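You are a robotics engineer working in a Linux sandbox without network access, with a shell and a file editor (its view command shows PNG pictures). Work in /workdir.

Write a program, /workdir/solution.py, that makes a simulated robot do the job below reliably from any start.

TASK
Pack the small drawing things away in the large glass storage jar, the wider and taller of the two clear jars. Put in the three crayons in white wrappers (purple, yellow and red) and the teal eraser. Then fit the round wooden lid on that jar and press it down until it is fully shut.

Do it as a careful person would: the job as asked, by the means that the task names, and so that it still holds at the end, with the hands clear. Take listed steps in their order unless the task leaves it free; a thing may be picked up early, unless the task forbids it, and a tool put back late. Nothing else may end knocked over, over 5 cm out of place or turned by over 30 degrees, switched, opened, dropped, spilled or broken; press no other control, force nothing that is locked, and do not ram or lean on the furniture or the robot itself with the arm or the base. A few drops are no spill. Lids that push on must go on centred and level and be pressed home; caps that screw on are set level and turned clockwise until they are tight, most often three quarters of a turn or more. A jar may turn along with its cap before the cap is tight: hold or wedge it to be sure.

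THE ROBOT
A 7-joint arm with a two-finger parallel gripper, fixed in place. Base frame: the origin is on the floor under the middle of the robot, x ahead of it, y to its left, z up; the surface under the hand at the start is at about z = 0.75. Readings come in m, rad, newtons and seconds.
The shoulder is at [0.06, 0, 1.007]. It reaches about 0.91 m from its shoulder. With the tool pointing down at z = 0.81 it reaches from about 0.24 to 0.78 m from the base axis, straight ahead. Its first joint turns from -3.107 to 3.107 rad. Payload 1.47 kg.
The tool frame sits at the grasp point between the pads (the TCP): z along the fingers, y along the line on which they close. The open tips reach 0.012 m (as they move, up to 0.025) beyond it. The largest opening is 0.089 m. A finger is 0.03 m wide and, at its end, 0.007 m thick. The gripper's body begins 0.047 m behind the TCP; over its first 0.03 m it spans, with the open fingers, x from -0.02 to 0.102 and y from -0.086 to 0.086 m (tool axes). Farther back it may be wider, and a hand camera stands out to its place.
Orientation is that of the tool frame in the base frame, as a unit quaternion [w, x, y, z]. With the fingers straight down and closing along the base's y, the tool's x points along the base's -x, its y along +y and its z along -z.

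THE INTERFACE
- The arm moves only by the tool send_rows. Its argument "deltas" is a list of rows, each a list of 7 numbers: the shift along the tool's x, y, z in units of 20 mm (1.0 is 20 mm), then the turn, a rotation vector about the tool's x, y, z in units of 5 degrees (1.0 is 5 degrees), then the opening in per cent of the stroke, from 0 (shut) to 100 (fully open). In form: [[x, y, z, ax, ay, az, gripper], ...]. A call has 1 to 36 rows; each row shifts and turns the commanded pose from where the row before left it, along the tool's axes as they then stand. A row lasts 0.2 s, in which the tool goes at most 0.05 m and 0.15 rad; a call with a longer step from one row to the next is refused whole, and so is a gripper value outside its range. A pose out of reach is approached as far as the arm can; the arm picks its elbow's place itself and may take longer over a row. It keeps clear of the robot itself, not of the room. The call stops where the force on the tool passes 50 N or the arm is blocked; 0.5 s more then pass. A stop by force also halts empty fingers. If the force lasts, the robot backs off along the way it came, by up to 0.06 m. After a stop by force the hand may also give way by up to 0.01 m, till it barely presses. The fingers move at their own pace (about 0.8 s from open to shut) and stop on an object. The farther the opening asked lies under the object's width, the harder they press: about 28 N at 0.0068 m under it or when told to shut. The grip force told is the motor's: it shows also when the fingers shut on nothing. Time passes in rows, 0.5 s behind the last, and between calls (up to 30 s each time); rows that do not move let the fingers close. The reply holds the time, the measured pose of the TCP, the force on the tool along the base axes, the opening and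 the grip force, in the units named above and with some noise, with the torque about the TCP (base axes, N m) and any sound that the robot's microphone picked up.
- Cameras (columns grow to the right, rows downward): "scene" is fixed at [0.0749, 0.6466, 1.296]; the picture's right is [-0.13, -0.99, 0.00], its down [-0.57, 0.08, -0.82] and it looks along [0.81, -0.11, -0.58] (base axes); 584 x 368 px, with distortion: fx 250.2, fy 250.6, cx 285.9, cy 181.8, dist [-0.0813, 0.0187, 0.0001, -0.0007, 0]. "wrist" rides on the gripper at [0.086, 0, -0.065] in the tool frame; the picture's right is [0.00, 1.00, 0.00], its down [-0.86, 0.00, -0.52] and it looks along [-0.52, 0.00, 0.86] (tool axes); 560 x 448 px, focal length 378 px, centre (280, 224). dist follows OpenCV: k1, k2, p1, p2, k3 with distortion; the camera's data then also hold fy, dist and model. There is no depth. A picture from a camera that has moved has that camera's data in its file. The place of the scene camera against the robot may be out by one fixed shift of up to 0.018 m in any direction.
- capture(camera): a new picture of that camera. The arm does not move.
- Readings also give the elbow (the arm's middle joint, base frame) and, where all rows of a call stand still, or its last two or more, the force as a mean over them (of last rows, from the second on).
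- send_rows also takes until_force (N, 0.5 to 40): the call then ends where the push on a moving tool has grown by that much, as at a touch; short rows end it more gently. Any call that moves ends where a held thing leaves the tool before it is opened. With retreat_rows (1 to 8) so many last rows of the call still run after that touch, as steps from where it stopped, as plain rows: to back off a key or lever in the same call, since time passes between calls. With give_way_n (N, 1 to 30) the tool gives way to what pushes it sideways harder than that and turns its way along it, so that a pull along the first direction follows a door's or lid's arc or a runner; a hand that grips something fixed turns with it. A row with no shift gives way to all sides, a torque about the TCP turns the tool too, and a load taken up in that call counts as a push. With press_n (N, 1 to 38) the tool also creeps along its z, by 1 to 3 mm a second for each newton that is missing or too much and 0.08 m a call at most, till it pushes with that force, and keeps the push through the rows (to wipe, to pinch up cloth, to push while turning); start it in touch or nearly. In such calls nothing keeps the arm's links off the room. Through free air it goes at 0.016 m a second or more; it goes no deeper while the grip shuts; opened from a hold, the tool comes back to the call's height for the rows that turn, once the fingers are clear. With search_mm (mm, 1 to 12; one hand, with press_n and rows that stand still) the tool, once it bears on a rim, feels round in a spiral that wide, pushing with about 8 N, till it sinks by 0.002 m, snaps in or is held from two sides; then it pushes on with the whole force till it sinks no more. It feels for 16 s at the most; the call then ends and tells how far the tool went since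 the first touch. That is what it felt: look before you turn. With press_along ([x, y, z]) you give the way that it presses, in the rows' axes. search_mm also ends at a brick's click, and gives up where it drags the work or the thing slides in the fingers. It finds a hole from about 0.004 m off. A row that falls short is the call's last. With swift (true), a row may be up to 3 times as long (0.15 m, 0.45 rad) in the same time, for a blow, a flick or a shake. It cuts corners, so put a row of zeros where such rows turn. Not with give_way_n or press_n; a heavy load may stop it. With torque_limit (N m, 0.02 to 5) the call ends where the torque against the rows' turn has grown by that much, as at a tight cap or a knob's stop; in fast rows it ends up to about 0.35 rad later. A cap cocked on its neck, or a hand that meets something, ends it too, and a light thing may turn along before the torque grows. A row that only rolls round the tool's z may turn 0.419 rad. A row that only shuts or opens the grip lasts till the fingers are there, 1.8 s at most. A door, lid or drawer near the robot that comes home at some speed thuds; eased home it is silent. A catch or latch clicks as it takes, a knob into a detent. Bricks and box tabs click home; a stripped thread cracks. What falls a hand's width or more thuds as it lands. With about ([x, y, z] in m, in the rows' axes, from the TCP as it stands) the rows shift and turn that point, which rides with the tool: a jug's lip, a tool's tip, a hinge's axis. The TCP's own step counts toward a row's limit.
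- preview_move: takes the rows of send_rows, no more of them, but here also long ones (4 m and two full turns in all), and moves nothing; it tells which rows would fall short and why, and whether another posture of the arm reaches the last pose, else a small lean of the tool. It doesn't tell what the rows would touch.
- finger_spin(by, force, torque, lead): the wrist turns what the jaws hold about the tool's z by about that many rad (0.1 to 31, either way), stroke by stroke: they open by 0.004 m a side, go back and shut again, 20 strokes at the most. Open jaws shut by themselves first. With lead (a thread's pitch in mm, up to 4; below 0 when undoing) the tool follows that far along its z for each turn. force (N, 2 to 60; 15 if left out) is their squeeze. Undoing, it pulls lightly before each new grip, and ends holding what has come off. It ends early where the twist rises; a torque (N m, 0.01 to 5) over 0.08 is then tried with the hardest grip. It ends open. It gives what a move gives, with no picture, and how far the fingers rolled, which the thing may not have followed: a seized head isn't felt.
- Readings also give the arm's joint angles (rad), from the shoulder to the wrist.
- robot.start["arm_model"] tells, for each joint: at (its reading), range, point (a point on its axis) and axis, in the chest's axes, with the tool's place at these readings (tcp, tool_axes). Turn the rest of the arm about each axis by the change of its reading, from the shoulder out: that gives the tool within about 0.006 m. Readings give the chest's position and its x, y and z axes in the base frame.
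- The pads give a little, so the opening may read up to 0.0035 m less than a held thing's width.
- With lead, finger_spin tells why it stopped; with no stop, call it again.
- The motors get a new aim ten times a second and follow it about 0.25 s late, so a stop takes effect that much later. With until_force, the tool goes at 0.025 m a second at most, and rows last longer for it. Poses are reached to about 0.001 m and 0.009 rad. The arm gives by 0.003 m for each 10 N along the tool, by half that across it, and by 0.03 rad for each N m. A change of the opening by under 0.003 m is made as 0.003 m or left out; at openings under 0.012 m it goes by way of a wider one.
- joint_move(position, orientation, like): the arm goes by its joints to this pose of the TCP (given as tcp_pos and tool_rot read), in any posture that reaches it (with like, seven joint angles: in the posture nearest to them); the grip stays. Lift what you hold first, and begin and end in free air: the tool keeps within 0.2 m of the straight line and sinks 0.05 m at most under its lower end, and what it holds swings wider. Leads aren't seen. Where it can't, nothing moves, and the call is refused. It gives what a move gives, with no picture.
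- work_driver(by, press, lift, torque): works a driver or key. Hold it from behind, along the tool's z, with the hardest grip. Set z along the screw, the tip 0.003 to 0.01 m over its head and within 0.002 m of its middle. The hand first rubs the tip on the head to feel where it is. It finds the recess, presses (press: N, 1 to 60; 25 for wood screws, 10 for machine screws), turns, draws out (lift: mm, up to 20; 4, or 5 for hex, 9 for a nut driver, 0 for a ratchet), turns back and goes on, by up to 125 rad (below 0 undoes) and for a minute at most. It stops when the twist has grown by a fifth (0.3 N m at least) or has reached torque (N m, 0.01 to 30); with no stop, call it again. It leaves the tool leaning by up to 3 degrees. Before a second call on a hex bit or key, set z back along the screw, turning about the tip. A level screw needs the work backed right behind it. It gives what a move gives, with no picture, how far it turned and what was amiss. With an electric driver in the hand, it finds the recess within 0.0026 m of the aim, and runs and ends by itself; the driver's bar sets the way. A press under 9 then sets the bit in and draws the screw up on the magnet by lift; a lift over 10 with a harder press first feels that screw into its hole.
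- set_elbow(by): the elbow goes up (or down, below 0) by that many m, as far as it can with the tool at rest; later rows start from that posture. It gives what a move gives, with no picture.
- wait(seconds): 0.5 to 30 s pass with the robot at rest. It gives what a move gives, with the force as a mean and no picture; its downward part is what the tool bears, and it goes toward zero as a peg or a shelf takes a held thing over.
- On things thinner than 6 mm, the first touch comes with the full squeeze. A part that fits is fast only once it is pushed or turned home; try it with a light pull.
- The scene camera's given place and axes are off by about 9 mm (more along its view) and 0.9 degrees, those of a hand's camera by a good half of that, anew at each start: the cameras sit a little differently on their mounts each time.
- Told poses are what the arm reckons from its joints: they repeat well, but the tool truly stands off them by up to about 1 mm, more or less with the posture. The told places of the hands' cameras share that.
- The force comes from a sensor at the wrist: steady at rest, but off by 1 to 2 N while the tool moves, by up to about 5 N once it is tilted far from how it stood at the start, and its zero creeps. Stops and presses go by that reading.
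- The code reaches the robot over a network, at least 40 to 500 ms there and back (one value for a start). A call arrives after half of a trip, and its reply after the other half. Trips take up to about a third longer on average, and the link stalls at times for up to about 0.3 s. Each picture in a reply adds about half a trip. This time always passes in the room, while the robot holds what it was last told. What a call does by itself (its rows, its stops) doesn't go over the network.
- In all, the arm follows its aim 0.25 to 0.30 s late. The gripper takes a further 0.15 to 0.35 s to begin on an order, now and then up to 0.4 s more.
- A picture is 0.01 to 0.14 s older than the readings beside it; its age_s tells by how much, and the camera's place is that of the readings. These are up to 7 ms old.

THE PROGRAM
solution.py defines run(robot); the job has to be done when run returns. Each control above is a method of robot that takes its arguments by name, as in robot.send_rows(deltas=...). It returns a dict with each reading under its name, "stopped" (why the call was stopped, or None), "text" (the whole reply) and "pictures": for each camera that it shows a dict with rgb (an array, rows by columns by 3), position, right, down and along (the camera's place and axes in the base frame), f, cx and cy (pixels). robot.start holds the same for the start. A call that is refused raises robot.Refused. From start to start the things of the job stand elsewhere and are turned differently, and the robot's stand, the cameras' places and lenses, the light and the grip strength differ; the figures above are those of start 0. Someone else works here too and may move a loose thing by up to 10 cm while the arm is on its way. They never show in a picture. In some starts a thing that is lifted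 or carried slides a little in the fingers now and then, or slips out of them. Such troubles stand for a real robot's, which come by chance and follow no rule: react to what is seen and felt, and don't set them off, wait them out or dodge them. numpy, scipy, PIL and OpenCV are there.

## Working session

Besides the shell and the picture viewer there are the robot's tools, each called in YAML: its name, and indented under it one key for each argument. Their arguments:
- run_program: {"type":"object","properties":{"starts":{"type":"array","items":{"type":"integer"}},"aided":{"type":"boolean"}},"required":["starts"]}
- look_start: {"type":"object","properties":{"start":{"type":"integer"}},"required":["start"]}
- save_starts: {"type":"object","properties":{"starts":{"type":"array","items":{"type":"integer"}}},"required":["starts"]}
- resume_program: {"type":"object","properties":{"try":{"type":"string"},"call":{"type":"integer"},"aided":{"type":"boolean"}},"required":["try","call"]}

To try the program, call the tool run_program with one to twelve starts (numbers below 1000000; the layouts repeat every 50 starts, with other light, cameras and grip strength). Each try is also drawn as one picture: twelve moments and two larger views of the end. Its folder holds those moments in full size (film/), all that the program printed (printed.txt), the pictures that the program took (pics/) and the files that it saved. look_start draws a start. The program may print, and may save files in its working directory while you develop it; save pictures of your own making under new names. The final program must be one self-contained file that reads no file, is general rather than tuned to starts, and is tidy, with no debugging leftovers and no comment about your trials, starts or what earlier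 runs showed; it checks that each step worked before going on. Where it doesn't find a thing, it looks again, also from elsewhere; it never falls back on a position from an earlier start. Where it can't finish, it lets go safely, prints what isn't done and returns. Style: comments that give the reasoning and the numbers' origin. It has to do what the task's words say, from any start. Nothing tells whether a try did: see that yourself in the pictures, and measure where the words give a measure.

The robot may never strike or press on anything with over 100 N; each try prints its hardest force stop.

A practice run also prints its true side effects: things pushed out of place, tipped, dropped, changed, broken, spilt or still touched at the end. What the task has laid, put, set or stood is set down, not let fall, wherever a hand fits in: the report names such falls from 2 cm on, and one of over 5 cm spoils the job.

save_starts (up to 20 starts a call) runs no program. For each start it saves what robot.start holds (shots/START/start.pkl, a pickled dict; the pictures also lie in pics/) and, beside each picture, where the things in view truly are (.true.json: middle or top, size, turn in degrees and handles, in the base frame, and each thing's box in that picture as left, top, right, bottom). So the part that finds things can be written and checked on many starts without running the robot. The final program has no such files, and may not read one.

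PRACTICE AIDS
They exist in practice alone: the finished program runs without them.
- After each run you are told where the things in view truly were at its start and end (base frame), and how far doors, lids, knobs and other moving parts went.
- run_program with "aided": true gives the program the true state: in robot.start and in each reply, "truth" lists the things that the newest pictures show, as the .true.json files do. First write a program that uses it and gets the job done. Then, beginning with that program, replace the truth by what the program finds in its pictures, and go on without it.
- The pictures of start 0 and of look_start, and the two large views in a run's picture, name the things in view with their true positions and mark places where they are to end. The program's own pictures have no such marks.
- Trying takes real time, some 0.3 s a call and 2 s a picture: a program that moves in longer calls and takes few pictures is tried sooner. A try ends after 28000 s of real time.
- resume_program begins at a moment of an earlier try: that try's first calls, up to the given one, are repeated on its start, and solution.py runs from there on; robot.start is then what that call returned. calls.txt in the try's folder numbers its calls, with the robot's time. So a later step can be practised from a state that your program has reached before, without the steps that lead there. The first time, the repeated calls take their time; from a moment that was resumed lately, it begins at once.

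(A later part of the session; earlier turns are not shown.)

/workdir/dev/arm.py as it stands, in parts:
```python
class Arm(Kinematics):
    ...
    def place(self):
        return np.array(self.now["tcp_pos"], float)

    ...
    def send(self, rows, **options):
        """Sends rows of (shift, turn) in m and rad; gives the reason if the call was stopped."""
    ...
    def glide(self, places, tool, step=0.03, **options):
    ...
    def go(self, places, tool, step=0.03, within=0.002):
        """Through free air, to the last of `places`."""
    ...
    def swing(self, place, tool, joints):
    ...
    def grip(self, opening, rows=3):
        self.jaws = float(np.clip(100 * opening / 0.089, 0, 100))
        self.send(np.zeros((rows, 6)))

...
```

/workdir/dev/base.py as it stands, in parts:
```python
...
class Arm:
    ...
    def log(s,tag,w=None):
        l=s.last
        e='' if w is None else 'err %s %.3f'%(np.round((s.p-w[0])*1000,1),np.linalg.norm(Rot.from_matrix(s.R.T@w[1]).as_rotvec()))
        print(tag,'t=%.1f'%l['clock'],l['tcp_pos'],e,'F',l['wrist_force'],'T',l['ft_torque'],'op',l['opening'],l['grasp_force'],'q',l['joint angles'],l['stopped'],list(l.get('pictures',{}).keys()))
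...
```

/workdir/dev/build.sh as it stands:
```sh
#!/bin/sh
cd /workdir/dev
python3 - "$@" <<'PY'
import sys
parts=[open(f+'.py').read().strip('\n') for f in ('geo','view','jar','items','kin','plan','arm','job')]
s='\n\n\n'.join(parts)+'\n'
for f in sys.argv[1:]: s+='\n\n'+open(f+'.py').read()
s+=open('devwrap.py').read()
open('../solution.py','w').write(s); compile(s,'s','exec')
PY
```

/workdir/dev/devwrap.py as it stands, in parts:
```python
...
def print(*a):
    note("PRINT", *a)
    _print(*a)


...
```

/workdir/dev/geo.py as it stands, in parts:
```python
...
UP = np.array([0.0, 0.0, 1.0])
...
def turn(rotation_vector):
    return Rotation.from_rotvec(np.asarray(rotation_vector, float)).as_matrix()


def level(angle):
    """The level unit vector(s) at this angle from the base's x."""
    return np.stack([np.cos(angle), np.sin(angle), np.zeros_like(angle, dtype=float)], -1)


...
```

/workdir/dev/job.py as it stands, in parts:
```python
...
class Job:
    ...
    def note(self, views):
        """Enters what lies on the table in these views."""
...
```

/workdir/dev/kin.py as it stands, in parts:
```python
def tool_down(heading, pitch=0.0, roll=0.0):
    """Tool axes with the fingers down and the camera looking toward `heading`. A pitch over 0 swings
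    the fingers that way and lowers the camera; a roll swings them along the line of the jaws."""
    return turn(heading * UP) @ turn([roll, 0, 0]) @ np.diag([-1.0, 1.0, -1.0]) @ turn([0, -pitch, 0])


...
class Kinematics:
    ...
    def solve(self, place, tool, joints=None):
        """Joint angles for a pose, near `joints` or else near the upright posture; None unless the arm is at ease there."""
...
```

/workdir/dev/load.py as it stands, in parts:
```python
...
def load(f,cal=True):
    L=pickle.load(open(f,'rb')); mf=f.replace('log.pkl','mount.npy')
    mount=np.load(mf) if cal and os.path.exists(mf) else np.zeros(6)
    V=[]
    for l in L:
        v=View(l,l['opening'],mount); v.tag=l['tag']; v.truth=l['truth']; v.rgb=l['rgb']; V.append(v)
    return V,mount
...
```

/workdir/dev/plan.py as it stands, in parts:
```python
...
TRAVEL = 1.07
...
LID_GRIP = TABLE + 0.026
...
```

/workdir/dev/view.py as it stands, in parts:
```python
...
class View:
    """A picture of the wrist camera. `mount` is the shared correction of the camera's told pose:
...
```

```bash
cd /workdir; cat dev/job.py dev/devwrap.py dev/show.py
```

```text
SURVEY = [(73, 63, 0.62, 0.3), (42, 42, 0.56, 0.0), (9, 21, 0.62, -0.3)]
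WIDER = [(25, 5, 0.50, 0.0), (30, 35, 0.70, 0.0), (60, 55, 0.70, 0.0), (68, 85, 0.50, 0.0)]


class Job:
    def __init__(self, robot):
        self.arm = Arm(robot)
        self.jar = None
        self.lid = None
        self.lying = {}
        self.packed = set()
        self.rule = [View(robot.start["pictures"]["wrist"], robot.start["opening"], self.arm.mount)]

    # ---- looking

    def look_from(self, place, target, heading):
        place, tool = camera_pose(place, target, heading)
        joints = self.arm.solve(place, tool)
        if joints is None or place[2] < TRAVEL - 0.06:
            return None
        self.arm.swing(place, tool, joints)
        return self.arm.look()

    def overviews(self, stations):
        if self.arm.jaws < 100:
            self.arm.grip(0.089)
        for bearing, aim, radius, twist in stations:
            aim = np.radians(aim)
            view = self.look_from(radius * level(np.radians(bearing)) + 1.24 * UP, 0.64 * level(aim) + TABLE * UP, aim + np.pi + twist)
            if view:
                yield view

    def note(self, views):
        """Enters what lies on the table in these views."""
        for colour in ITEMS:
            found = [find_item(view, colour) for view in views]
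            note("item", colour, [round(float(f[1]), 2) for f in found])
            pose, sure = max(found, key=lambda f: f[1])
            if sure > 0.6 and np.linalg.norm(pose[:2] - self.jar[:2]) > JAR_RADIUS:
                self.lying[colour] = pose
        centre, sure = max(map(find_lid, views), key=lambda f: f[1])
        if sure > 0.45:
            self.lid = centre

    def find_jar(self, views=()):
        for stations in (SURVEY, WIDER + SURVEY):
            views = list(views) or list(self.overviews(stations))
            centre, fit, seen = search_jar(views, np.array([0.42, 0.42, TABLE]), 0.55)
            note("jar wide", centre, fit, seen)
            bearing, close = self.arm.bearing(centre), []
            for side in (-1.7, 1.7):
                heading = bearing + np.pi + side
                for back in (0.0, 0.05, 0.1, 0.15, 0.2):
                    view = self.look_from(centre - 0.16 * level(heading) - back * level(bearing) + 0.39 * UP, centre + 0.07 * UP, heading)
                    if view:
                        close.append(view)
                        break
            if len(self.rule) < 6:
                self.rule += close
                note("cal", calibrate(self.rule, self.arm.mount), self.arm.mount)
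            centre, fit, seen = search_jar(close or views, centre, 0.12)
            note("jar close", centre, fit, seen)
            if fit > 0.45 and seen > 2:
                self.jar = centre
                return
            views = ()
        raise Trouble("the large jar is not to be seen")

    def jar_in_place(self, view):
        """True if the view shows the jar where it is thought to be, False if it tells otherwise, None if it cannot tell."""
        centre, fit, seen = search_jar([view], self.jar, 0.005)
        note("jar check", centre - self.jar, fit, seen)
        if fit > 0.4 and seen > 1 and np.linalg.norm(centre - self.jar) < 0.008:
            return True
        if fit < 0.25 and seen > 1.5:
            return False
        centre, fit, seen = search_jar([view], self.jar, 0.12)
        note("jar near", centre - self.jar, fit, seen)
        return False if fit > 0.65 and seen > 2 else None

    def survey(self):
        views = list(self.overviews(SURVEY))
        self.rule += views
        note("cal", calibrate(self.rule, self.arm.mount), self.arm.mount)
        self.find_jar(views)
        self.note(views)

    def seek(self, found):
        for view in self.overviews(SURVEY + WIDER):
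            self.note([view])
            if found():
                return True
        return False

    def posts(self, with_lid=True):
        posts = [(*self.jar[:2], JAR_RADIUS, JAR_HEIGHT)]
        return posts + [(*self.lid[:2], 0.05, 0.025)] * (with_lid and self.lid is not None)

    # ---- the small things

    def holding(self, item):
        return 0.4 * item.height < self.arm.opening < item.width + 0.004 and self.arm.now["grasp_force"] > 5

    def sight_item(self, colour):
        """Looks at the item again; tells whether it and the jar are still about where they were."""
        view, before = self.arm.look(), self.lying[colour]
        pose, sure = find_item(view, colour)
        note("sight", colour, pose, sure)
        if sure > 0.55:
            self.lying[colour] = pose
        elif view.sees(np.r_[before[:2], TABLE] + np.linspace(-0.046, 0.046, 7)[:, None] * level(before[2])).all():
            del self.lying[colour]
            raise Trouble("it is no longer where it lay")
        if self.jar_in_place(view) is False:
            self.arm.rise()
            self.find_jar()
            return False
        pose = self.lying[colour]
        return np.linalg.norm(pose[:2] - before[:2]) < 0.01 and abs(wrap(pose[2] - before[2])) < 0.15

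    def pick(self, colour, tried):
        arm, item = self.arm, ITEMS[colour]
        for _ in range(4):
            neighbours = [(*(pose[:2] + x * level(pose[2])[:2]), ITEMS[other].width / 2, ITEMS[other].height)
                          for other, pose in self.lying.items() if other != colour
                          for x in np.linspace(-0.5, 0.5, 16) * (ITEMS[other].length - ITEMS[other].width)]
            way, style = plan_grasp(arm, item, self.lying[colour], self.posts(), neighbours, tried)
            note("grasp", colour, np.array(style), way.joints)
            arm.jaws = 100.0
            arm.rise()
            arm.send(np.zeros((1, 6)))
            arm.swing(way.high, way.tool, way.joints)
            if not self.sight_item(colour):
                continue
            grasp = grasp_at(item, self.lying[colour], style)
            near = grasp.place + 0.03 * UP
            arm.grip(grasp.opening, 1)
            arm.go([near + (way.high - near) * 0.35], grasp.tool)
            if self.sight_item(colour):
                break
        else:
            raise Trouble("it does not stay in one place")
        tried.append(style)
        grasp = grasp_at(item, self.lying[colour], style)
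        near = grasp.place + 0.03 * UP
        arm.go([near], grasp.tool, within=0.001)
        if arm.glide([grasp.place], grasp.tool, 0.005, until_force=5):
            arm.glide([arm.place + 0.001 * UP], grasp.tool)
        note("down", arm.place - grasp.place, arm.now["wrist_force"])
        arm.grip(max(0, item.width - 0.009))
        note("grip", arm.opening, arm.now["grasp_force"], arm.now["wrist_force"])
        del self.lying[colour]
        if not self.holding(item):
            arm.grip(grasp.opening)
            raise Trouble("the fingers missed it")
        arm.glide([near, way.high], grasp.tool, 0.025)
        if not self.holding(item):
            raise Trouble("it slipped out as it was lifted")
        return grasp

    def put_in(self, colour, grasp):
        arm, item = self.arm, ITEMS[colour]
        for _ in range(4):
            way, _ = plan_drop(arm, item, grasp.held, self.jar)
            arm.swing(way.high, way.tool, way.joints)
            arm.go([way.near], way.tool)
            if not self.holding(item):
                raise Trouble("it slipped out on the way")
            if self.jar_in_place(arm.look()):
                stopped = arm.glide([way.place], way.tool, 0.005, until_force=3)
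                note("lower", arm.place - way.place, stopped)
                if not self.holding(item):
                    raise Trouble("it slipped out over the jar")
                if arm.place[2] - way.place[2] < 0.04 and self.jar_in_place(arm.look()) is not False:
                    arm.grip(item.width + 0.012)
                    arm.go([way.near, way.high], way.tool, within=0.005)
                    return
                arm.go([way.near, way.high], way.tool, within=0.005)
            self.find_jar()
        raise Trouble("it does not go into the jar")

    def pack(self, colour):
        tried = []
        for _ in range(6):
            try:
                if colour not in self.lying and not self.seek(lambda: colour in self.lying):
                    return False
                self.put_in(colour, self.pick(colour, tried))
                self.packed.add(colour)
                return True
            except Trouble as trouble:
                print(f"{ITEMS[colour].name}: {trouble}")
                self.arm.rise()
        return False

    # ---- the lid

    def sight_lid(self):
        view, before = self.arm.look(), self.lid
        centre, sure = find_lid(view)
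        note("lid", centre, sure)
        if sure < 0.4:
            self.lid = None
            raise Trouble("it is no longer where it lay")
        self.lid = centre
        if self.jar_in_place(view) is False:
            self.find_jar()
            return False
        return np.linalg.norm(centre - before) < 0.012

    def pick_lid(self, tried):
        arm = self.arm
        way, heading = plan_lid_grasp(arm, self.lid, self.posts(False), tried)
        arm.grip(0.089, 1)
        arm.swing(way.high, way.tool, way.joints)
        ahead = level(heading)
        if not self.sight_lid():
            return False
        arm.go([way.near + (way.high - way.near) * 0.3], way.tool)
        if not self.sight_lid():
            return False
        tried.append(heading)
        centre = np.r_[self.lid[:2], LID_GRIP]
        arm.go([centre - 0.052 * ahead + 0.025 * UP], way.tool, within=0.001)
        if arm.glide([centre - 0.052 * ahead], way.tool, 0.005, until_force=4):
            raise Trouble("the fingers came down on something")
        arm.glide([centre - 0.032 * ahead], way.tool, 0.002)
        arm.grip(0.0859)
        note("lid grip", np.degrees(heading), arm.opening, arm.now["grasp_force"])
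        if arm.now["grasp_force"] > 8:
            arm.grip(0.080)
            note("lid grip", arm.opening, arm.now["grasp_force"])
            if arm.opening > 0.087:
                arm.glide([arm.place + 0.04 * UP, way.high], way.tool, 0.015)
                note("lid lifted", arm.opening, arm.now["grasp_force"], arm.now["wrist_force"])
                if arm.opening > 0.087:
                    return heading
        arm.grip(0.089)
        arm.glide([arm.place - 0.01 * ahead, arm.place - 0.01 * ahead + 0.04 * UP], way.tool)
        return False

    def fit_lid(self, heading):
        arm = self.arm
        offset = np.array([-LID_AHEAD, 0, LID_GRIP - TABLE - 0.025])
        arm.look()
        way, heading = plan_lid_fit(arm, self.jar, offset, heading)
        arm.swing(way.high, way.tool, way.joints)
        self.jar_in_place(arm.look())
        arm.go([way.near - 0.06 * level(heading)], way.tool, 0.015, within=0.01)
        self.jar_in_place(arm.look())
        arm.go([way.near], way.tool, 0.015, within=0.0005)
        self.jar_in_place(arm.look())
        stopped = arm.glide([way.place - 0.004 * UP], way.tool, 0.002, until_force=3)
        note("lid down", arm.place - way.place, stopped, arm.now["wrist_force"], arm.opening)
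        arm.look()
        arm.grip(0.089)
        arm.glide([arm.place - 0.008 * level(heading), arm.place - 0.008 * level(heading) + 0.04 * UP], way.tool, 0.008)
        arm.look()

    def press_lid(self):
        arm = self.arm
        way, _ = plan_press(arm, self.jar)
        arm.swing(way.high, way.tool, way.joints)
        arm.look()
        arm.grip(0)
        arm.go([way.near], way.tool, within=0.001)
        arm.glide([way.place - 0.004 * UP], way.tool, 0.002, until_force=3)
        note("touch", arm.place - way.place, arm.now["wrist_force"])
        for force in (6, 12, 18, 24, 30, 38):
            arm.send(np.zeros((4, 6)), press_n=force, press_along=(-way.tool[2]).tolist())
            note("press", force, arm.place - way.place, arm.now["wrist_force"], arm.now["text"].split("\n")[-1][:60])
            if "snap" in arm.now["text"]:
                break
        arm.go([way.near, way.high], way.tool, within=0.005)
        arm.look()

    def shut(self):
        tried = []
        for _ in range(10):
            try:
                if self.lid is None and not self.seek(lambda: self.lid is not None):
                    return False
                heading = self.pick_lid(tried)
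                if heading is not False:
                    self.fit_lid(heading)
                    self.press_lid()
                    return True
            except Trouble as trouble:
                print(f"lid: {trouble}")
            self.arm.rise()
        return False


def run(robot):
    job = Job(robot)
    job.survey()
    for colour in ITEMS:
        print(ITEMS[colour].name, job.pack(colour))
    print("lid", job.shut())


# ---------------------------------------------------------------- development logger
import pickle, traceback
_LOG, _NOTES = [], []
np.set_printoptions(suppress=True, precision=4, linewidth=200)


def note(*a):
    _NOTES.append("[%d] " % len(_LOG) + " ".join("%.3f" % x if isinstance(x, float) and abs(x) > 0.1 else "%.4f" % x if isinstance(x, float) else str(x) for x in a))


class _Spy:
    def __init__(self, robot):
        self._r, self.start, self.Refused = robot, robot.start, robot.Refused
        _LOG.append(("start", {}, robot.start))

    def __getattr__(self, name):
        def call(**kw):
            r = getattr(self._r, name)(**kw)
            _LOG.append((name, kw, r))
            if r.get("stopped"):
                note("   stopped:", r["stopped"][:90])
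            if "heard" in r["text"]:
                note("   ", r["text"][r["text"].index("heard"):][:60])
            return r
        return call


_run, _print = run, print


def print(*a):
    note("PRINT", *a)
    _print(*a)


def run(robot):
    try:
        _run(_Spy(robot))
    except Exception:
        note(traceback.format_exc())
        raise
    finally:
        pickle.dump(_LOG, open("log.pkl", "wb"))
        open("notes.txt", "w").write("\n".join(_NOTES) + "\n")
import pickle,sys,numpy as np
np.set_printoptions(suppress=True,precision=3,linewidth=200)
def show(run,a,b,names=()):
    L=pickle.load(open(f'runs/{run}/log.pkl','rb'))
    for i in range(a,min(b,len(L))):
        n,kw,r=L[i]
        T=[(t['name'][:6],t['centre'],t.get('yaw'),t.get('tilt')) for t in r.get('truth',[]) if t['name'] in names]
        if n=='capture': print(i,'cap',T); continue
        print(i,n[:4],len(kw.get('deltas',[])),'g%.0f'%kw['deltas'][-1][6] if 'deltas' in kw else '','t%.1f'%r['clock'],r['tcp_pos'],r['opening'],r['grasp_force'],r['wrist_force'],(r['stopped'] or '')[:45],'THUD' if 'thud' in r['text'] else '',T if '-t' in sys.argv else '')
if __name__=='__main__': show(sys.argv[1],int(sys.argv[2]),int(sys.argv[3]),sys.argv[4].split(',') if len(sys.argv)>4 else ())
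```

```bash
cd /workdir; ls runs; grep -h "lid" runs/016_start1[4-9]/notes.txt runs/016_start2*/notes.txt | grep -v "\] lid \[" | cut -c1-110 | head -120; cat dev/base.py dev/e3.py
```

```text
003_start6
004_start6
005_start6
006_start6
007_start6
008_start6
009_start6
011_start23
012_start0
013_start1
013_start10
013_start11
013_start12
013_start13
013_start2
013_start3
013_start4
013_start5
013_start7
013_start8
013_start9
014_start0
015_start0
016_start14
016_start15
016_start16
016_start17
016_start18
016_start19
016_start20
016_start21
[248] lid grip 72.000 0.0860 0.200
[262] lid grip 64.000 0.0856 0.0000
[276] lid grip 56.000 0.0880 17.600
[277] lid grip 0.0876 18.300
[278] lid lifted 0.0876 17.500 [0.7, -0.2, -1.4]
[287] PRINT lid: the arm did not get there (stopped in row 4: the held thing left the tool; the commanded pose
[292] PRINT lid: it is no longer where it lay
[313] PRINT lid False
[151] lid grip 72.000 0.0832 2.000
[165] lid grip 80.000 0.0860 0.0000
[180] lid grip 64.000 0.0864 0.900
[194] lid grip 56.000 0.0860 0.300
[208] lid grip 88.000 0.0840 0.1000
[226] lid grip 96.000 0.0864 0.1000
[246] lid grip 104.000 0.0836 4.400
[262] lid grip 112.000 0.0856 0.0000
[265] PRINT lid False
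[129] lid grip 64.000 0.0861 0.300
[143] lid grip 328.000 0.0876 15.900
[144] lid grip 0.0873 17.000
[145] lid lifted 0.0777 0.0000 [-0.2, 0.2, 0.0]
[163] lid grip 72.000 0.0856 0.0000
[177] lid grip 56.000 0.0876 16.100
[178] lid grip 0.0873 21.100
[179] lid lifted 0.0873 16.500 [0.2, 0.3, -1.1]
[182] PRINT lid: the swing fell short (the held thing left the tool; the commanded pose is now the measured on
[186] lid None 0.0000
[186] PRINT lid: it is no longer where it lay
[207] PRINT lid False
[150] lid grip 72.000 0.0857 0.1000
[164] lid grip 80.000 0.0768 0.0000
[178] lid grip 64.000 0.0857 0.1000
[192] lid grip 56.000 0.0864 0.0000
[206] lid grip 88.000 0.0864 0.1000
[220] lid grip 96.000 0.0869 0.700
[235] lid grip 48.000 0.0864 0.500
[249] lid grip 104.000 0.0869 0.500
[283] lid grip 72.000 0.0864 0.800
[286] PRINT lid False
[132] lid grip 64.000 0.0856 0.1000
[146] lid grip 72.000 0.0884 16.500
[147] lid grip 0.0880 21.500
[148] lid lifted 0.0880 21.600 [0.2, 0.0, -0.8]
[159] PRINT lid: the arm did not get there (None)
[164] lid None 0.0000
[164] PRINT lid: it is no longer where it lay
[185] PRINT lid False
[156] lid grip 96.000 0.0888 0.0000
[170] lid grip 104.000 0.0848 9.300
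[171] lid grip 0.0844 16.200
[185] lid grip 112.000 0.0860 0.1000
[199] lid grip 120.000 0.0876 15.900
[200] lid grip 0.0872 26.800
[201] lid lifted 0.0872 26.600 [0.1, 0.2, -0.9]
[212] PRINT lid: the arm did not get there (None)
[217] lid None 0.0000
[217] PRINT lid: it is no longer where it lay
[238] PRINT lid False
[298] lid grip 72.000 0.0887 0.0000
[312] lid grip 336.000 0.0860 0.900
[326] lid grip 328.000 0.0860 15.000
[327] lid grip 0.0857 17.800
[343] lid grip 64.000 0.0860 0.0000
[357] lid grip 56.000 0.0887 16.200
[358] lid grip 0.0887 22.600
[359] lid lifted 0.0887 22.700 [0.5, 0.0, -0.7]
[370] PRINT lid: the arm did not get there (None)
[375] lid None 0.0000
[375] PRINT lid: it is no longer where it lay
[396] PRINT lid False
[275] lid grip 64.000 0.0861 0.600
[289] lid grip 56.000 0.0884 18.000
[290] lid grip 0.0884 26.500
[291] lid lifted 0.0881 26.100 [-0.4, -0.1, -0.6]
[302] PRINT lid: the arm did not get there (None)
[318] lid grip 320.000 0.0865 0.200
[332] lid grip 328.000 0.0855 0.0000
[346] lid grip 48.000 0.0884 16.100
[347] lid grip 0.0884 27.300
[348] lid lifted 0.0884 27.500 [-0.3, 0.0, -0.7]
[362] lid down [-0.0002 -0.0001  0.0022] stopped in row 19: the force on the tool changed by as much as was as
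[381] PRINT lid True
import numpy as np, cv2, pickle
from scipy.spatial.transform import Rotation as Rot
TABLE=0.75
def q2R(q): return Rot.from_quat([q[1],q[2],q[3],q[0]]).as_matrix()
def R2q(R):
    q=Rot.from_matrix(R).as_quat(); return [float(q[3]),float(q[0]),float(q[1]),float(q[2])]
def unit(v): v=np.asarray(v,float); return v/np.linalg.norm(v)
def rotv(v): return Rot.from_rotvec(np.asarray(v,float)).as_matrix()
def down(yaw,pitch=0.0):
    """yaw: heading of the tool's -x (camera looks that way); pitch>0 swings the fingers forward toward heading"""
    R=rotv([0,0,yaw])@np.diag([-1.,1,-1])
    return R@rotv([0,-pitch,0])
CAM=np.array([0.086,0,-0.065])
class Arm:
    def __init__(s,robot):
        s.r=robot; s.last=robot.start; s.grip=100.; s.n=0
    @property
    def p(s): return np.array(s.last['tcp_pos'],float)
    @property
    def R(s): return q2R(s.last['tool_rot'])
    def rows(s,way,step=0.04,turn=0.12,grip=None):
        p,R=s.p,s.R; out=[]
        g=s.grip if grip is None else grip
        for p1,R1 in way:
            p1=np.asarray(p1,float)
            rv=Rot.from_matrix(R.T@R1).as_rotvec()
            n=max(1,int(np.ceil(max(np.linalg.norm(p1-p)/step,np.linalg.norm(rv)/turn))))
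            for i in range(n):
                Ri=R@rotv(rv*i/n)
                d=Ri.T@((p1-p)/n)
                out.append([*(d/0.02),*(np.degrees(rv/n)/5),g])
            p,R=p1,R1
        return [[float(x) for x in r] for r in out]
    def go(s,p,R=None,step=0.04,turn=0.12,grip=None,**kw):
        return s.path([(p,s.R if R is None else R)],step,turn,grip,**kw)
    def path(s,way,step=0.04,turn=0.12,grip=None,**kw):
        rows=s.rows(way,step,turn,grip)
        if grip is not None: s.grip=grip
        for i in range(0,len(rows),36):
            s.last=s.r.send_rows(deltas=rows[i:i+36],**kw)
            if s.last['stopped']: break
        s.log('go',way[-1])
        return s.last
    def log(s,tag,w=None):
        l=s.last
        e='' if w is None else 'err %s %.3f'%(np.round((s.p-w[0])*1000,1),np.linalg.norm(Rot.from_matrix(s.R.T@w[1]).as_rotvec()))
        print(tag,'t=%.1f'%l['clock'],l['tcp_pos'],e,'F',l['wrist_force'],'T',l['ft_torque'],'op',l['opening'],l['grasp_force'],'q',l['joint angles'],l['stopped'],list(l.get('pictures',{}).keys()))
    def jaw(s,g,n=1):
        s.grip=g; s.last=s.r.send_rows(deltas=[[0,0,0,0,0,0,float(g)]]*n); s.log('jaw'); return s.last
    def jm(s,p,R,like=None):
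        kw={} if like is None else {'like':[float(x) for x in like]}
        s.last=s.r.joint_move(position=[float(x) for x in p],orientation=R2q(R),**kw); s.log('jm',(p,R)); return s.last
    def cap(s,cam='wrist'):
        r=s.r.capture(camera=cam)
        return r['pictures'][cam]
class Kin:
    def __init__(s,start):
        m=start['arm_model']; s.at=np.array(m['at']); s.rng=np.array(m['range'])
        s.pt=np.array(m['point'])+start['chest position']; s.ax=np.array([unit(a) for a in m['axis']])
        s.tcp=np.array(m['tcp'])+start['chest position']; s.R0=np.array(m['tool_axes']).T
    def fk(s,q):
        R=np.eye(3); t=np.zeros(3); P=[];A=[]
        for i in range(7):
            P.append(R@s.pt[i]+t); A.append(R@s.ax[i])
            Ri=rotv(s.ax[i]*(q[i]-s.at[i]))
            t=t+R@(s.pt[i]-Ri@s.pt[i]); R=R@Ri
        return R@s.tcp+t,R@s.R0,np.array(P),np.array(A)
    def ik(s,p,R,q0=None):
        az=np.arctan2(p[1],p[0]-0.06)
        if q0 is None:
            yaw=np.arctan2(-R[1,0],-R[0,0])
            q0=np.array([az,0.3,0,1.7,0,1.3,(az-yaw+np.pi+np.pi)%(2*np.pi)-np.pi])
        q=np.array(q0,float)
        for it in range(100):
            p1,R1,P,A=s.fk(q)
            e=np.r_[p-p1,Rot.from_matrix(R@R1.T).as_rotvec()*0.3]
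            if np.linalg.norm(e)<2e-4: return q
            J=np.vstack([np.cross(A,p1-P).T,A.T*0.3])
            dq=J.T@np.linalg.solve(J@J.T+1e-4*np.eye(6),e)
            q=np.clip(q+dq*min(1,0.3/np.abs(dq).max()),s.rng[:,0]+0.03,s.rng[:,1]-0.03)
        return None
def tr(a,n):
    return [ (t['centre'],t.get('yaw'),t.get('tilt')) for t in a.last['truth'] if t['name']==n]
def wrap(x): return (x+np.pi)%(2*np.pi)-np.pi
def run(robot):
    a=Arm(robot); k=Kin(robot.start)
    T=robot.start['truth']
    J=np.array([t for t in T if t['name']=='glass storage jar'][0]['centre']); J[2]=0.75
    def pickyaw(p,y):
        az=np.arctan2(p[1],p[0]-.06)+np.pi
        return y if abs(wrap(y-az))<np.pi/2 else y+np.pi
    first=True
    for t in [t for t in T if t['name']=='eraser']+[t for t in T if t['name']=='crayon']:
        c=np.array(t['centre']); y=pickyaw(c,np.radians(t['yaw']))
        R=down(y); h=-R[:,0]
        cr=t['name']=='crayon'
        pitch=0
        if cr:
            pitch=-0.6; R=down(y,pitch); c=c+h*0.025
        p=np.r_[c[:2],1.0]
        a.jm(p,R,k.ik(p,R))
        z=0.75+0.002+0.025*np.cos(pitch)+0.015*abs(np.sin(pitch))
        tip=np.r_[c[:2],z]-np.r_[R[:2,2],0]*0.025
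        a.go(tip+[0,0,0.03],R,grip=45)
        a.go(tip,R,step=0.005)
        a.cap()
        a.jaw(0 if cr else 15,3)
        a.go(a.p+[0,0,0.25],R)
        a.cap()
        R=down(np.arctan2(J[1],J[0])+np.pi); h=-R[:,0]
        p=J+h*(0.02 if cr else 0)
        a.go(p+[0,0,0.28],R)
        a.cap()
        a.go(p+[0,0,0.164-(0.035 if cr else 0.02)],R,step=0.005,until_force=3)
        a.cap()
        a.jaw(20 if cr else 33,3); print(a.last['text'])
        a.cap()
        print(tr(a,'crayon'),tr(a,'eraser'),tr(a,'glass storage jar'))
        a.go(p+[0,0,0.28],R)
    L=np.array([0.608,0.156,0.75])
    R=down(np.radians(135-11)); h=-R[:,0]
    a.go(L-h*0.05+[0,0,0.25],R,grip=100)
    a.cap()
    a.path([(L-h*0.05+[0,0,0.06],R),(L-h*0.05+[0,0,0.026],R)],step=0.02)
    a.go(L-h*(0.033)+[0,0,0.026],R,step=0.002)
    a.jaw(96.5,3)
    a.jaw(90,3)
    a.go(a.p+[0,0,0.18],R,step=0.02); print(tr(a,'lid'))
    a.cap()
    off=np.array(tr(a,'lid')[0][0])-a.p; off[2]=0
    a.go(J-off+[0,0,0.205],R,step=0.02); print(tr(a,'lid'))
    a.cap()
    a.go(J-off+[0,0,0.17],R,step=0.002,until_force=3); print(tr(a,'lid'))
    a.cap()
    a.jaw(100,3); print(tr(a,'lid'))
    a.go(a.p-h*0.01+[0,0,0.05],R)
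    a.cap()
    a.go(J+[0,0,0.23],R,grip=0)
    a.jaw(0)
    a.go(J+[0,0,0.19],R,step=0.005,until_force=3); print(tr(a,'lid'))
    for f in (5,10,15,20,25,30,35,38):
        a.last=robot.send_rows(deltas=[[0]*7]*5,press_n=f); a.log('press'); print(tr(a,'lid'), a.last['text'].split('\n')[-1], a.last.get('sound'))
    a.go(J+[0,0,0.25],R); print(tr(a,'lid'))
    a.go(J-h*0.12+[0,0,0.2],down(np.radians(135-11),0.4),grip=100)
    a.cap()
```

```bash
cd /workdir; python3 - <<'E'
import pickle
L=pickle.load(open('runs/015_start0/log.pkl','rb'))
for t in L[0][2]['truth']: print(t)
print(L[0][2]['arm_model'])
print(L[5][2]['text'])
E
cat dev/lay.py; ls v | head -80
```

```text
{'name': 'crayon', 'centre': [0.363, 0.521, 0.754], 'size': [0.092, 0.008, 0.008], 'yaw': -15.0, 'tilt': 0, 'foot_top_z': [0.75, 0.758]}
{'name': 'glass storage jar', 'centre': [0.695, 0.258, 0.832], 'size': [0.1, 0.1, 0.164], 'yaw': 48.0, 'tilt': 0, 'foot_top_z': [0.75, 0.914]}
{'name': 'crayon', 'centre': [0.281, 0.588, 0.754], 'size': [0.092, 0.008, 0.008], 'yaw': 14.0, 'tilt': 0, 'foot_top_z': [0.75, 0.758]}
{'name': 'crayon', 'centre': [0.363, 0.315, 0.754], 'size': [0.092, 0.008, 0.008], 'yaw': 62.0, 'tilt': 0, 'foot_top_z': [0.75, 0.758]}
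{'name': 'eraser', 'centre': [0.473, 0.397, 0.756], 'size': [0.062, 0.022, 0.012], 'yaw': 29.0, 'tilt': 0, 'foot_top_z': [0.75, 0.762]}
{'at': [1.15, -0.02443, 0.0192, 1.50692, 0.00017, 1.65963, -1.9724], 'range': [[-3.05433, 3.05433], [-2.02458, 2.05949], [-3.05433, 3.05433], [-0.05236, 3.15905], [-3.05433, 3.05433], [-1.65806, 3.10669], [-3.05433, 3.05433]], 'point': [[0.06, 0.0, 0.0], [0.06, 0.0, 0.0], [0.0571, -0.0065, 0.2929], [0.0776, 0.0418, 0.2942], [0.2082, 0.3495, 0.4016], [0.2082, 0.3495, 0.4016], [0.2379, 0.4194, 0.3045]], 'axis': [[0.0, 0.0, 1.0], [-0.9128, 0.4085, 0.0], [-0.01, -0.0223, 0.9997], [-0.9204, 0.3909, -0.0005], [0.3893, 0.9169, 0.0881], [-0.9205, 0.3909, -0.0003], [0.0, -0.0007, -1.0]], 'slides': [False, False, False, False, False, False, False], 'tcp': [0.2379, 0.4193, 0.1547], 'tool_axes': [[-1.0, 0.0, 0.0], [0.0, 1.0, -0.0007], [0.0, -0.0007, -1.0]]}
clock: 8.0
tcp_pos: [0.3991, 0.359, 1.1351]
tool_rot: [-0.124, 0.877, 0.337, 0.321]
wrist_force: [1.1, -1.5, -0.4]
mean force: [0.93, -1.29, -0.5]
ft_torque: [0.18, 0.09, 0.17]
opening: 0.0889
grasp_force: 0.1
joint angles: [0.798, -0.428, 0.028, 2.279, -0.087, 0.592, 0.148]
elbow: [0.007, -0.0521, 1.295]
joints allow a turn about the tool's z of: [3.491, -3.84]
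chest position: [-0.0001, 0.0, 1.007]
chest axes: [[1.0, 0.0, 0.0], [0.0, 1.0, 0.0], [0.0, 0.0, 1.0]]
exec(open('dev/base.py').read())
import json
def truth(s):
    th={}
    for c in ['scene','wrist']:
        for t in json.load(open(f'shots/{s}/pics/000_{c}.true.json'))['things']:
            th[(t['name'],tuple(t.get('centre',[0,0,0])))]=t
    return list(th.values())
def seg(t):
    c=np.array(t['centre'][:2]); d=np.array([np.cos(np.radians(t['yaw'])),np.sin(np.radians(t['yaw']))])
    return c+np.linspace(-.5,.5,21)[:,None]*d*t['size'][0]
if __name__=='__main__':
  im=np.full((900,1200,3),255,np.uint8)
  U=np.array([-1,1])/2**.5; V=np.array([1,1])/2**.5
  for s in range(40):
    d=pickle.load(open(f'shots/{s}/start.pkl','rb')); p=d['pictures']['wrist']
    g=cv2.GaussianBlur(p['rgb'],(0,0),1.5)[...,1]
    # table edge distance along V
    vs=np.arange(0.25,0.6,0.002); prof=[]
    for v in vs:
        X=np.c_[np.outer(np.linspace(-0.4,0.5,60),U)+v*V,np.full(60,.75)]-p['position']
        u=p['f']*(X@p['right'])/(X@p['along'])+p['cx']; w=p['f']*(X@p['down'])/(X@p['along'])+p['cy']
        ok=(u>0)&(u<559)&(w>0)&(w<280)
        prof.append(np.median(g[w[ok].astype(int),u[ok].astype(int)]) if ok.sum()>3 else np.nan)
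    ed=vs[np.nanargmax(np.diff(prof))]
    T=truth(s); J=np.array([t for t in T if t['name']=='glass storage jar'][0]['centre'][:2])
    it=[t for t in T if t['name'] in('crayon','eraser')]
    dj=[round(np.linalg.norm(seg(t)-J,axis=1).min()-.05,3) for t in it]
    dc=[round(np.linalg.norm(np.array(t['centre'][:2])-J)-.05,3) for t in it]
    dm=min(np.linalg.norm(seg(a)[:,None]-seg(b)[None],axis=2).min() for i,a in enumerate(it) for b in it[:i])
    print(s,'edge %.3f'%ed,'jar v %.3f u %.3f'%(J@V-ed,J@U),'min end/centre to wall',min(dj),min(dc),'mutual %.3f'%dm,'v',np.round([np.array(t['centre'][:2])@V-ed for t in it],2),'u',np.round([np.array(t['centre'][:2])@U for t in it],2))
a.png
b.png
```

View /workdir/start0/pics/000_scene.png

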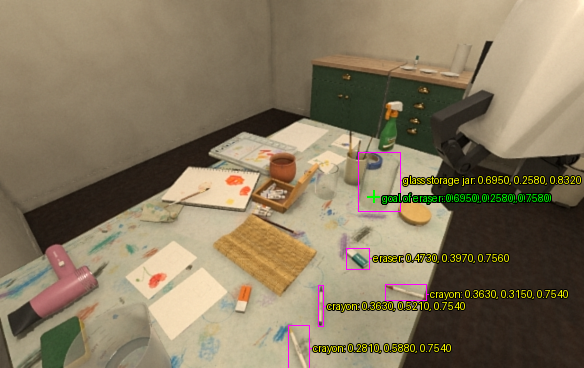

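```bash
cd /workdir; ls runs/015_start0 runs/015_start0/film; python3 - <<'E'
import pickle,json,glob
for s in range(40):
    th={}
    for c in ['scene','wrist']:
        for t in json.load(open(f'shots/{s}/pics/000_{c}.true.json'))['things']:
            th[t['name']]=t
    print(s, th.get('lid',{}).get('centre'), th.get('lid',{}).get('yaw'), th['glass storage jar']['centre'][:2], list(th) if s==0 else '')
E
```

```text
runs/015_start0:
calls.txt
film
film.png
log.pkl
notes.txt
pics
printed.txt
solution.py

runs/015_start0/film:
00_0s.png
01_17s.png
02_38s.png
03_50s.png
04_73s.png
05_91s.png
06_109s.png
07_133s.png
08_158s.png
09_178s.png
10_214s.png
11_254s.png
0 None None [0.695, 0.258] ['crayon', 'glass storage jar', 'eraser']
1 None None [0.428, 0.319] 
2 None None [0.472, 0.346] 
3 [0.502, 0.191, 0.763] 135.0 [0.354, 0.279] 
4 None None [0.346, 0.458] 
5 None None [0.442, 0.192] 
6 [0.608, 0.156, 0.763] 135.0 [0.582, 0.367] 
7 None None [0.276, 0.463] 
8 None None [0.535, 0.417] 
9 None None [0.262, 0.418] 
10 None None [0.521, 0.511] 
11 None None [0.52, 0.327] 
12 None None [0.508, 0.328] 
13 [0.537, 0.156, 0.763] 135.0 [0.515, 0.397] 
14 None None [0.639, 0.305] 
15 [0.537, 0.226, 0.763] 135.0 [0.504, 0.381] 
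16 None None [0.567, 0.349] 
17 None None [0.584, 0.369] 
18 None None [0.467, 0.245] 
19 None None [0.404, 0.281] 
20 None None [0.53, 0.426] 
21 None None [0.564, 0.317] 
22 None None [0.629, 0.396] 
23 None None [0.652, 0.402] 
24 None None [0.575, 0.385] 
25 None None [0.612, 0.277] 
26 None None [0.49, 0.32] 
27 None None [0.51, 0.484] 
28 None None [0.494, 0.274] 
29 [0.537, 0.156, 0.763] 135.0 [0.433, 0.344] 
30 None None [0.49, 0.4] 
31 None None [0.521, 0.326] 
32 None None [0.416, 0.191] 
33 None None [0.546, 0.423] 
34 None None [0.493, 0.279] 
35 None None [0.66, 0.375] 
36 None None [0.498, 0.427] 
37 None None [0.547, 0.38] 
38 [0.537, 0.226, 0.763] 135.0 [0.496, 0.387] 
39 None None [0.593, 0.282] 
```

```bash
cd /workdir; cat > dev/x1.py <<'E'
def run(robot):
    job = Job(robot); arm = job.arm
    def truth():
        r = robot.capture(camera="wrist")
        t = [t for t in r["truth"] if t["name"] == "lid"]
        return (np.array(t[0]["centre"]), t[0]["yaw"]) if t else (None, None)
    lid = np.array([t for t in robot.start["truth"] if t["name"] == "lid"][0]["centre"])
    h = np.radians(111.0)
    tool = tool_down(h)
    p = np.r_[lid[:2], TRAVEL] - 0.052 * level(h)
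    arm.swing(p, tool, arm.solve(p, tool))
    arm.go([np.r_[p[:2], LID_GRIP]], tool)
    for k in range(25):
        h = np.radians(111.0 + 2 * k)
        tool, ahead = tool_down(h), level(h)
        c = np.r_[lid[:2], LID_GRIP]
        arm.glide([c - 0.043 * ahead], tool, 0.01)
        arm.glide([c - 0.036 * ahead], tool, 0.0015)
        l0, y0 = truth()
        rel0 = (l0 - arm.place) @ turn(h * UP)
        arm.grip(0.0859)
        o1, f1 = arm.opening, arm.now["grasp_force"]
        arm.grip(0.0859, 6)
        o2, f2 = arm.opening, arm.now["grasp_force"]
        lid, y1 = truth()
        note("h %.0f rel %.0f" % (np.degrees(h), np.degrees(h) - y0), rel0[:2] * 1000, o1, f1, o2, f2, ((lid - arm.place) @ turn(h * UP))[:2] * 1000, y1, np.array(arm.now["wrist_force"]))
        arm.grip(0.089)
E
sh dev/build.sh x1
```

```text
(no output)
```

run_program:
  starts: [6]
  aided: true

```text
start 6: the program ran to its end; ended at 182 s after 177 calls; force stops 0; side effects: none; picture: runs/017_start6/film.png
truly, at the start (base frame, m): crayon middle [0.339, 0.378, 0.754], turned 63.0 degrees; glass storage jar middle [0.582, 0.367, 0.832], turned 81.0 degrees; crayon middle [0.263, 0.485, 0.754], turned -125.0 degrees; crayon middle [0.465, 0.385, 0.754], turned -136.0 degrees; eraser middle [0.421, 0.309, 0.756], turned 165.0 degrees; lid middle [0.608, 0.156, 0.763], turned 135.0 degrees
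truly, at the end (base frame, m): crayon middle [0.339, 0.378, 0.754], turned 63.0 degrees; glass storage jar middle [0.582, 0.367, 0.832], turned 81.0 degrees; crayon middle [0.263, 0.485, 0.754], turned -125.0 degrees; crayon middle [0.465, 0.385, 0.754], turned -136.0 degrees; eraser middle [0.421, 0.309, 0.756], turned 165.0 degrees; lid middle [0.574, 0.192, 0.763], turned 166.0 degrees; blue paintbrush middle [0.801, 0.295, 0.852], turned -5.0 degrees; brush pot middle [0.827, 0.283, 0.805], turned 135.0 degrees; green paintbrush middle [0.83, 0.253, 0.851], turned -126.0 degrees; glass jar middle [0.767, 0.407, 0.802], turned 135.0 degrees; yellow paintbrush middle [0.851, 0.299, 0.852], turned 115.0 degrees; masking tape middle [0.948, 0.17, 0.762], turned 135.0 degrees; wooden paint box lid middle [0.697, 0.506, 0.837], turned to 112.0 degrees (shut 0.0, open 112.0); tube cap middle [0.746, 0.561, 0.761], turned 174.0 degrees; bamboo slats middle [0.585, 0.587, 0.763], turned to 100.2 degrees (shut 100.0, open 0.0); buttercup study card middle [0.99, 0.339, 0.75], turned 128.0 degrees
truly, parts that move: water mist bottle trigger turns from 0 (shut) to 20 (open) degrees: -0 at the start, -0 to -0 on the way, -0 at the end; wooden paint box lid turns from 0 (shut) to 112 (open) degrees: 112 at the start, 112 to 112 on the way, 112 at the end; bamboo slats turns from 100 (shut) to 0 (open) degrees: 100.2 at the start, 100.2 to 100.2 on the way, 100.2 at the end
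```

```bash
cd /workdir; cat runs/017*/notes.txt
```

```text
[9] h 111 rel -24 [36.9248 -0.3563] 0.0861 0.900 0.0861 0.600 [38.4035  0.1472] 134.000 [0.3 0.  0.4]
[16] h 113 rel -21 [37.1972  0.6148] 0.0861 0.1000 0.0861 0.0000 [41.1223  0.9041] 135.000 [0.1 0.1 0.3]
[23] h 115 rel -20 [37.7515  0.2709] 0.0861 0.400 0.0861 0.1000 [39.9384  0.4649] 135.000 [0.5 0.3 0.2]
[29]    stopped: stopped in row 3: the held thing left the tool; the commanded pose is now the measured one
[30] h 117 rel -18 [36.4099  0.7522] 0.0868 26.300 0.0868 1.600 [38.2425  0.6041] 132.000 [-0.1  0.4  2.4]
[37] h 119 rel -13 [35.9567  0.3062] 0.0888 17.600 0.0888 17.400 [35.8693  0.3547] 132.000 [0.5 0.  0.8]
[44] h 121 rel -11 [36.5808  0.3027] 0.0881 17.400 0.0881 17.400 [36.3921  0.1828] 132.000 [-0.1 -0.5  0.5]
[51] h 123 rel -9 [36.4472 -0.0603] 0.0881 17.600 0.0881 17.100 [36.3927 -0.1441] 132.000 [ 0.2 -0.4  0.8]
[58] h 125 rel -7 [36.3002  0.5848] 0.0884 16.900 0.0881 14.900 [37.4553  0.1422] 133.000 [ 0.  -0.5  3.1]
[65] h 127 rel -6 [36.0185 -0.7218] 0.0881 16.900 0.0874 15.400 [37.3402  0.0352] 135.000 [-0.7 -0.2  2.4]
[71]    stopped: stopped in row 3: the held thing left the tool; the commanded pose is now the measured one
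[72] h 129 rel -6 [36.5787  0.3607] 0.0865 27.200 0.0888 0.700 [38.7179  0.3011] 137.000 [ 0.5 -0.1  0.3]
[79] h 131 rel -7 [36.5197 -0.2107] 0.0884 18.800 0.0884 17.800 [36.6607 -0.2009] 139.000 [ 0.8 -0.3  2.8]
[86] h 133 rel -6 [36.8696 -0.1983] 0.0874 15.600 0.0868 26.700 [38.0833 -0.5097] 141.000 [-0.8 -0.4  3.1]
[93] h 135 rel -6 [36.416   0.0707] 0.0871 15.100 0.0868 26.400 [38.2545  0.3536] 143.000 [ 0.5 -0.3  2.3]
[100] h 137 rel -6 [36.421  -0.4936] 0.0874 16.300 0.0874 16.400 [37.5664 -0.109 ] 145.000 [ 0.5 -0.2  2.6]
[107] h 139 rel -6 [36.2834 -0.1271] 0.0871 16.500 0.0868 26.400 [38.1272 -0.1143] 147.000 [0.6 0.  2.7]
[114] h 141 rel -6 [36.2159  0.2463] 0.0874 16.100 0.0871 14.600 [37.8259  0.0059] 149.000 [ 0.3 -0.1  1.9]
[121] h 143 rel -6 [36.4605 -0.1972] 0.0874 15.200 0.0868 26.800 [38.001  -0.4137] 151.000 [ 1.1 -0.1  2.4]
[128] h 145 rel -6 [36.415  -0.7486] 0.0871 16.700 0.0868 27.100 [38.3564  0.4887] 153.000 [-0.7 -0.6  4. ]
[135] h 147 rel -6 [36.0823 -0.2959] 0.0874 16.400 0.0871 15.300 [37.7673 -0.8709] 154.000 [ 0.3 -0.3  1.5]
[141]    stopped: stopped in row 6: the held thing left the tool; the commanded pose is now the measured one
[142] h 149 rel -5 [36.3233  0.1259] 0.0871 17.300 0.0871 3.200 [38.4331 -0.473 ] 157.000 [0.4 0.2 0.5]
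[149] h 151 rel -6 [37.2097 -0.2977] 0.0874 16.300 0.0871 14.800 [37.9874  0.362 ] 159.000 [1.  0.1 2. ]
[155]    stopped: stopped in row 6: the held thing left the tool; the commanded pose is now the measured one
[156] h 153 rel -6 [37.5246 -0.2965] 0.0871 17.000 0.0865 1.500 [39.5353 -0.0577] 161.000 [0.4 0.1 0.8]
[163] h 155 rel -6 [36.501 -0.192] 0.0874 14.600 0.0871 15.500 [37.667  -0.0896] 163.000 [0.1 0.1 1. ]
[169]    stopped: stopped in row 4: the held thing left the tool; the commanded pose is now the measured one
[170] h 157 rel -5 [37.1998  0.1468] 0.0868 26.300 0.0871 3.700 [38.3661 -0.5532] 164.000 [0.3 0.2 0.5]
[176]    stopped: stopped in row 4: the held thing left the tool; the commanded pose is now the measured one
[177] h 159 rel -5 [37.2407  0.3705] 0.0868 16.000 0.0888 0.200 [38.5252 -0.7432] 166.000 [0.2 0.3 0.7]
```

```bash
cd /workdir; cat > dev/x2.py <<'E'
def run(robot):
    job = Job(robot); arm = job.arm
    def truth():
        r = robot.capture(camera="wrist")
        t = [t for t in r["truth"] if t["name"] == "lid"]
        view = View(r["pictures"]["wrist"], arm.opening, arm.mount)
        return np.array(t[0]["centre"]), t[0]["yaw"]
    t = [t for t in robot.start["truth"] if t["name"] == "lid"][0]
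    lid, yaw = np.array(t["centre"]), t["yaw"]
    h = np.radians(yaw)
    tool = tool_down(h)
    p = np.r_[lid[:2], TRAVEL] - 0.052 * level(h)
    arm.swing(p, tool, arm.solve(p, tool))
    arm.go([np.r_[p[:2], LID_GRIP]], tool)
    for rel in range(-26, 22, 2):
        c = np.r_[lid[:2], LID_GRIP]
        arm.glide([c - 0.048 * level(h)], tool, 0.01)
        h = np.radians(yaw + rel)
        tool, ahead = tool_down(h), level(h)
        arm.glide([c - 0.048 * ahead, c - 0.042 * ahead], tool, 0.01)
        arm.glide([c - 0.035 * ahead], tool, 0.0015)
        l0, y0 = truth()
        arm.grip(0.0859)
        log = [(arm.opening, arm.now["grasp_force"])]
        if arm.opening > 0.0872:
            arm.grip(0.080)
            log.append((arm.opening, arm.now["grasp_force"]))
            if arm.opening > 0.0872:
                arm.glide([arm.place + 0.004 * UP], tool, 0.002)
                log.append((arm.opening, arm.now["grasp_force"]))
                for _ in range(3):
                    if arm.opening > 0.0870:
                        arm.send(np.zeros((20, 6)))
                        log.append((arm.opening, arm.now["grasp_force"]))
                arm.glide([np.r_[arm.place[:2], LID_GRIP]], tool, 0.002)
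        lid, y1 = truth()
        note("rel %.0f wedged %.0f after %.0f" % (rel, np.degrees(h) - y0, np.degrees(h) - y1), ((lid - arm.place) @ turn(h * UP))[:2] * 1000, " ".join("%.1f/%.0f" % (1000 * o, f) for o, f in log))
        yaw = y1
        arm.grip(0.089)
        arm.grip(0.089)
E
sh dev/build.sh x2
```

```text
(no output)
```

run_program:
  starts: [6]
  aided: true

```text
start 6: the program ran to its end; ended at 385 s after 261 calls; force stops 0; side effects: none; picture: runs/018_start6/film.png
truly, at the start (base frame, m): crayon middle [0.339, 0.378, 0.754], turned 63.0 degrees; glass storage jar middle [0.582, 0.367, 0.832], turned 81.0 degrees; crayon middle [0.263, 0.485, 0.754], turned -125.0 degrees; crayon middle [0.465, 0.385, 0.754], turned -136.0 degrees; eraser middle [0.421, 0.309, 0.756], turned 165.0 degrees; lid middle [0.608, 0.156, 0.763], turned 135.0 degrees
truly, at the end (base frame, m): crayon middle [0.339, 0.378, 0.754], turned 63.0 degrees; glass storage jar middle [0.582, 0.367, 0.832], turned 81.0 degrees; crayon middle [0.263, 0.485, 0.754], turned -125.0 degrees; crayon middle [0.465, 0.385, 0.754], turned -136.0 degrees; eraser middle [0.421, 0.309, 0.756], turned 165.0 degrees; lid middle [0.569, 0.222, 0.763], turned 127.0 degrees; blue paintbrush middle [0.801, 0.295, 0.852], turned -5.0 degrees; brush pot middle [0.827, 0.283, 0.805], turned 135.0 degrees; green paintbrush middle [0.83, 0.253, 0.851], turned -126.0 degrees; glass jar middle [0.767, 0.407, 0.802], turned 135.0 degrees; yellow paintbrush middle [0.851, 0.299, 0.852], turned 115.0 degrees; wooden paint box lid middle [0.697, 0.506, 0.837], turned to 112.0 degrees (shut 0.0, open 112.0); masking tape middle [0.948, 0.17, 0.762], turned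 135.0 degrees; bamboo slats middle [0.585, 0.587, 0.763], turned to 100.2 degrees (shut 100.0, open 0.0); tube cap middle [0.746, 0.561, 0.761], turned 174.0 degrees; bamboo slats middle [0.576, 0.596, 0.762], turned to 47.8 degrees (shut 48.0, open 0.0)
truly, parts that move: water mist bottle trigger turns from 0 (shut) to 20 (open) degrees: -0 at the start, -0 to -0 on the way, -0 at the end; wooden paint box lid turns from 0 (shut) to 112 (open) degrees: 112 at the start, 112 to 112 on the way, 112 at the end; bamboo slats turns from 100 (shut) to 0 (open) degrees: 100.2 at the start, 100.2 to 100.2 on the way, 100.2 at the end; bamboo slats turns from 100 (shut) to 0 (open) degrees: 100.2 at the start, 100.2 to 100.2 on the way, 100.2 at the end; bamboo slats turns from 48 (shut) to 0 (open) degrees: 47.8 at the start, 47.8 to 47.8 on the way, 47.8 at the end
```

```bash
cd /workdir; cat runs/018*/notes.txt
```

```text
[9] rel -26 wedged -26 after -25 [38.9267 -0.289 ] 86.1/0
[17] rel -24 wedged -24 after -23 [38.9074 -0.114 ] 86.1/0
[25] rel -22 wedged -22 after -22 [42.0652 -0.0802] 86.1/0
[33] rel -20 wedged -20 after -21 [39.4958  0.3995] 86.1/1
[41] rel -18 wedged -18 after -15 [38.5944  0.2017] 86.8/25
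[55] rel -16 wedged -16 after -15 [37.528   0.2648] 88.4/17 88.1/26 88.1/26 88.1/25 88.1/26 88.1/26
[69] rel -14 wedged -14 after -13 [36.0888  0.3112] 88.8/17 88.8/27 88.8/27 88.8/27 88.8/28 88.8/27
[83] rel -12 wedged -12 after -12 [36.763   0.1234] 88.1/18 88.1/27 88.1/27 88.1/27 88.1/27 88.1/28
[97] rel -10 wedged -10 after -9 [35.5489  0.1893] 88.8/17 88.8/26 88.8/27 88.8/27 88.8/27 88.8/28
[111] rel -8 wedged -8 after -8 [36.1432 -0.1981] 88.4/17 88.4/27 88.4/27 88.4/28 88.4/27 88.4/27
[125] rel -6 wedged -7 after -7 [38.1706 -0.6218] 88.1/16 87.4/26 87.1/26 87.1/26 87.1/26 87.1/26
[133] rel -4 wedged -4 after -5 [39.5525 -0.3496] 86.1/1
[141] rel -2 wedged -2 after -1 [46.161   0.6097] 86.5/0
[149] rel 0 wedged 0 after 0 [38.4219  0.4122] 86.1/0
[157] rel 2 wedged 2 after 2 [41.7198  0.4364] 86.1/0
[165] rel 4 wedged 4 after 7 [38.3413  0.2068] 86.5/26
[174] rel 6 wedged 6 after 8 [37.8635  0.3558] 87.4/15 87.1/26
[188] rel 8 wedged 8 after 8 [35.9606  0.1852] 88.8/17 88.8/27 88.8/27 88.8/27 88.8/27 88.8/27
[202] rel 10 wedged 10 after 11 [36.9896 -0.1323] 88.1/18 88.1/28 88.1/27 88.1/27 88.1/27 88.1/26
[216] rel 12 wedged 12 after 12 [35.0018  0.2121] 88.8/16 88.8/27 88.8/28 88.8/27 88.8/28 88.8/27
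[230] rel 14 wedged 14 after 14 [36.9863 -0.5133] 88.1/17 88.1/28 88.1/28 88.1/28 88.1/27 88.1/27
[244] rel 16 wedged 15 after 15 [37.2808 -0.0551] 88.4/18 88.4/27 88.1/27 88.1/27 88.1/26 88.1/26
[251]    stopped: stopped in row 3: the held thing left the tool; the commanded pose is now the measured one
[252] rel 18 wedged 18 after 15 [39.3273  0.0156] 86.8/2
[260] rel 20 wedged 20 after 20 [40.0481 -0.3437] 85.5/0
```

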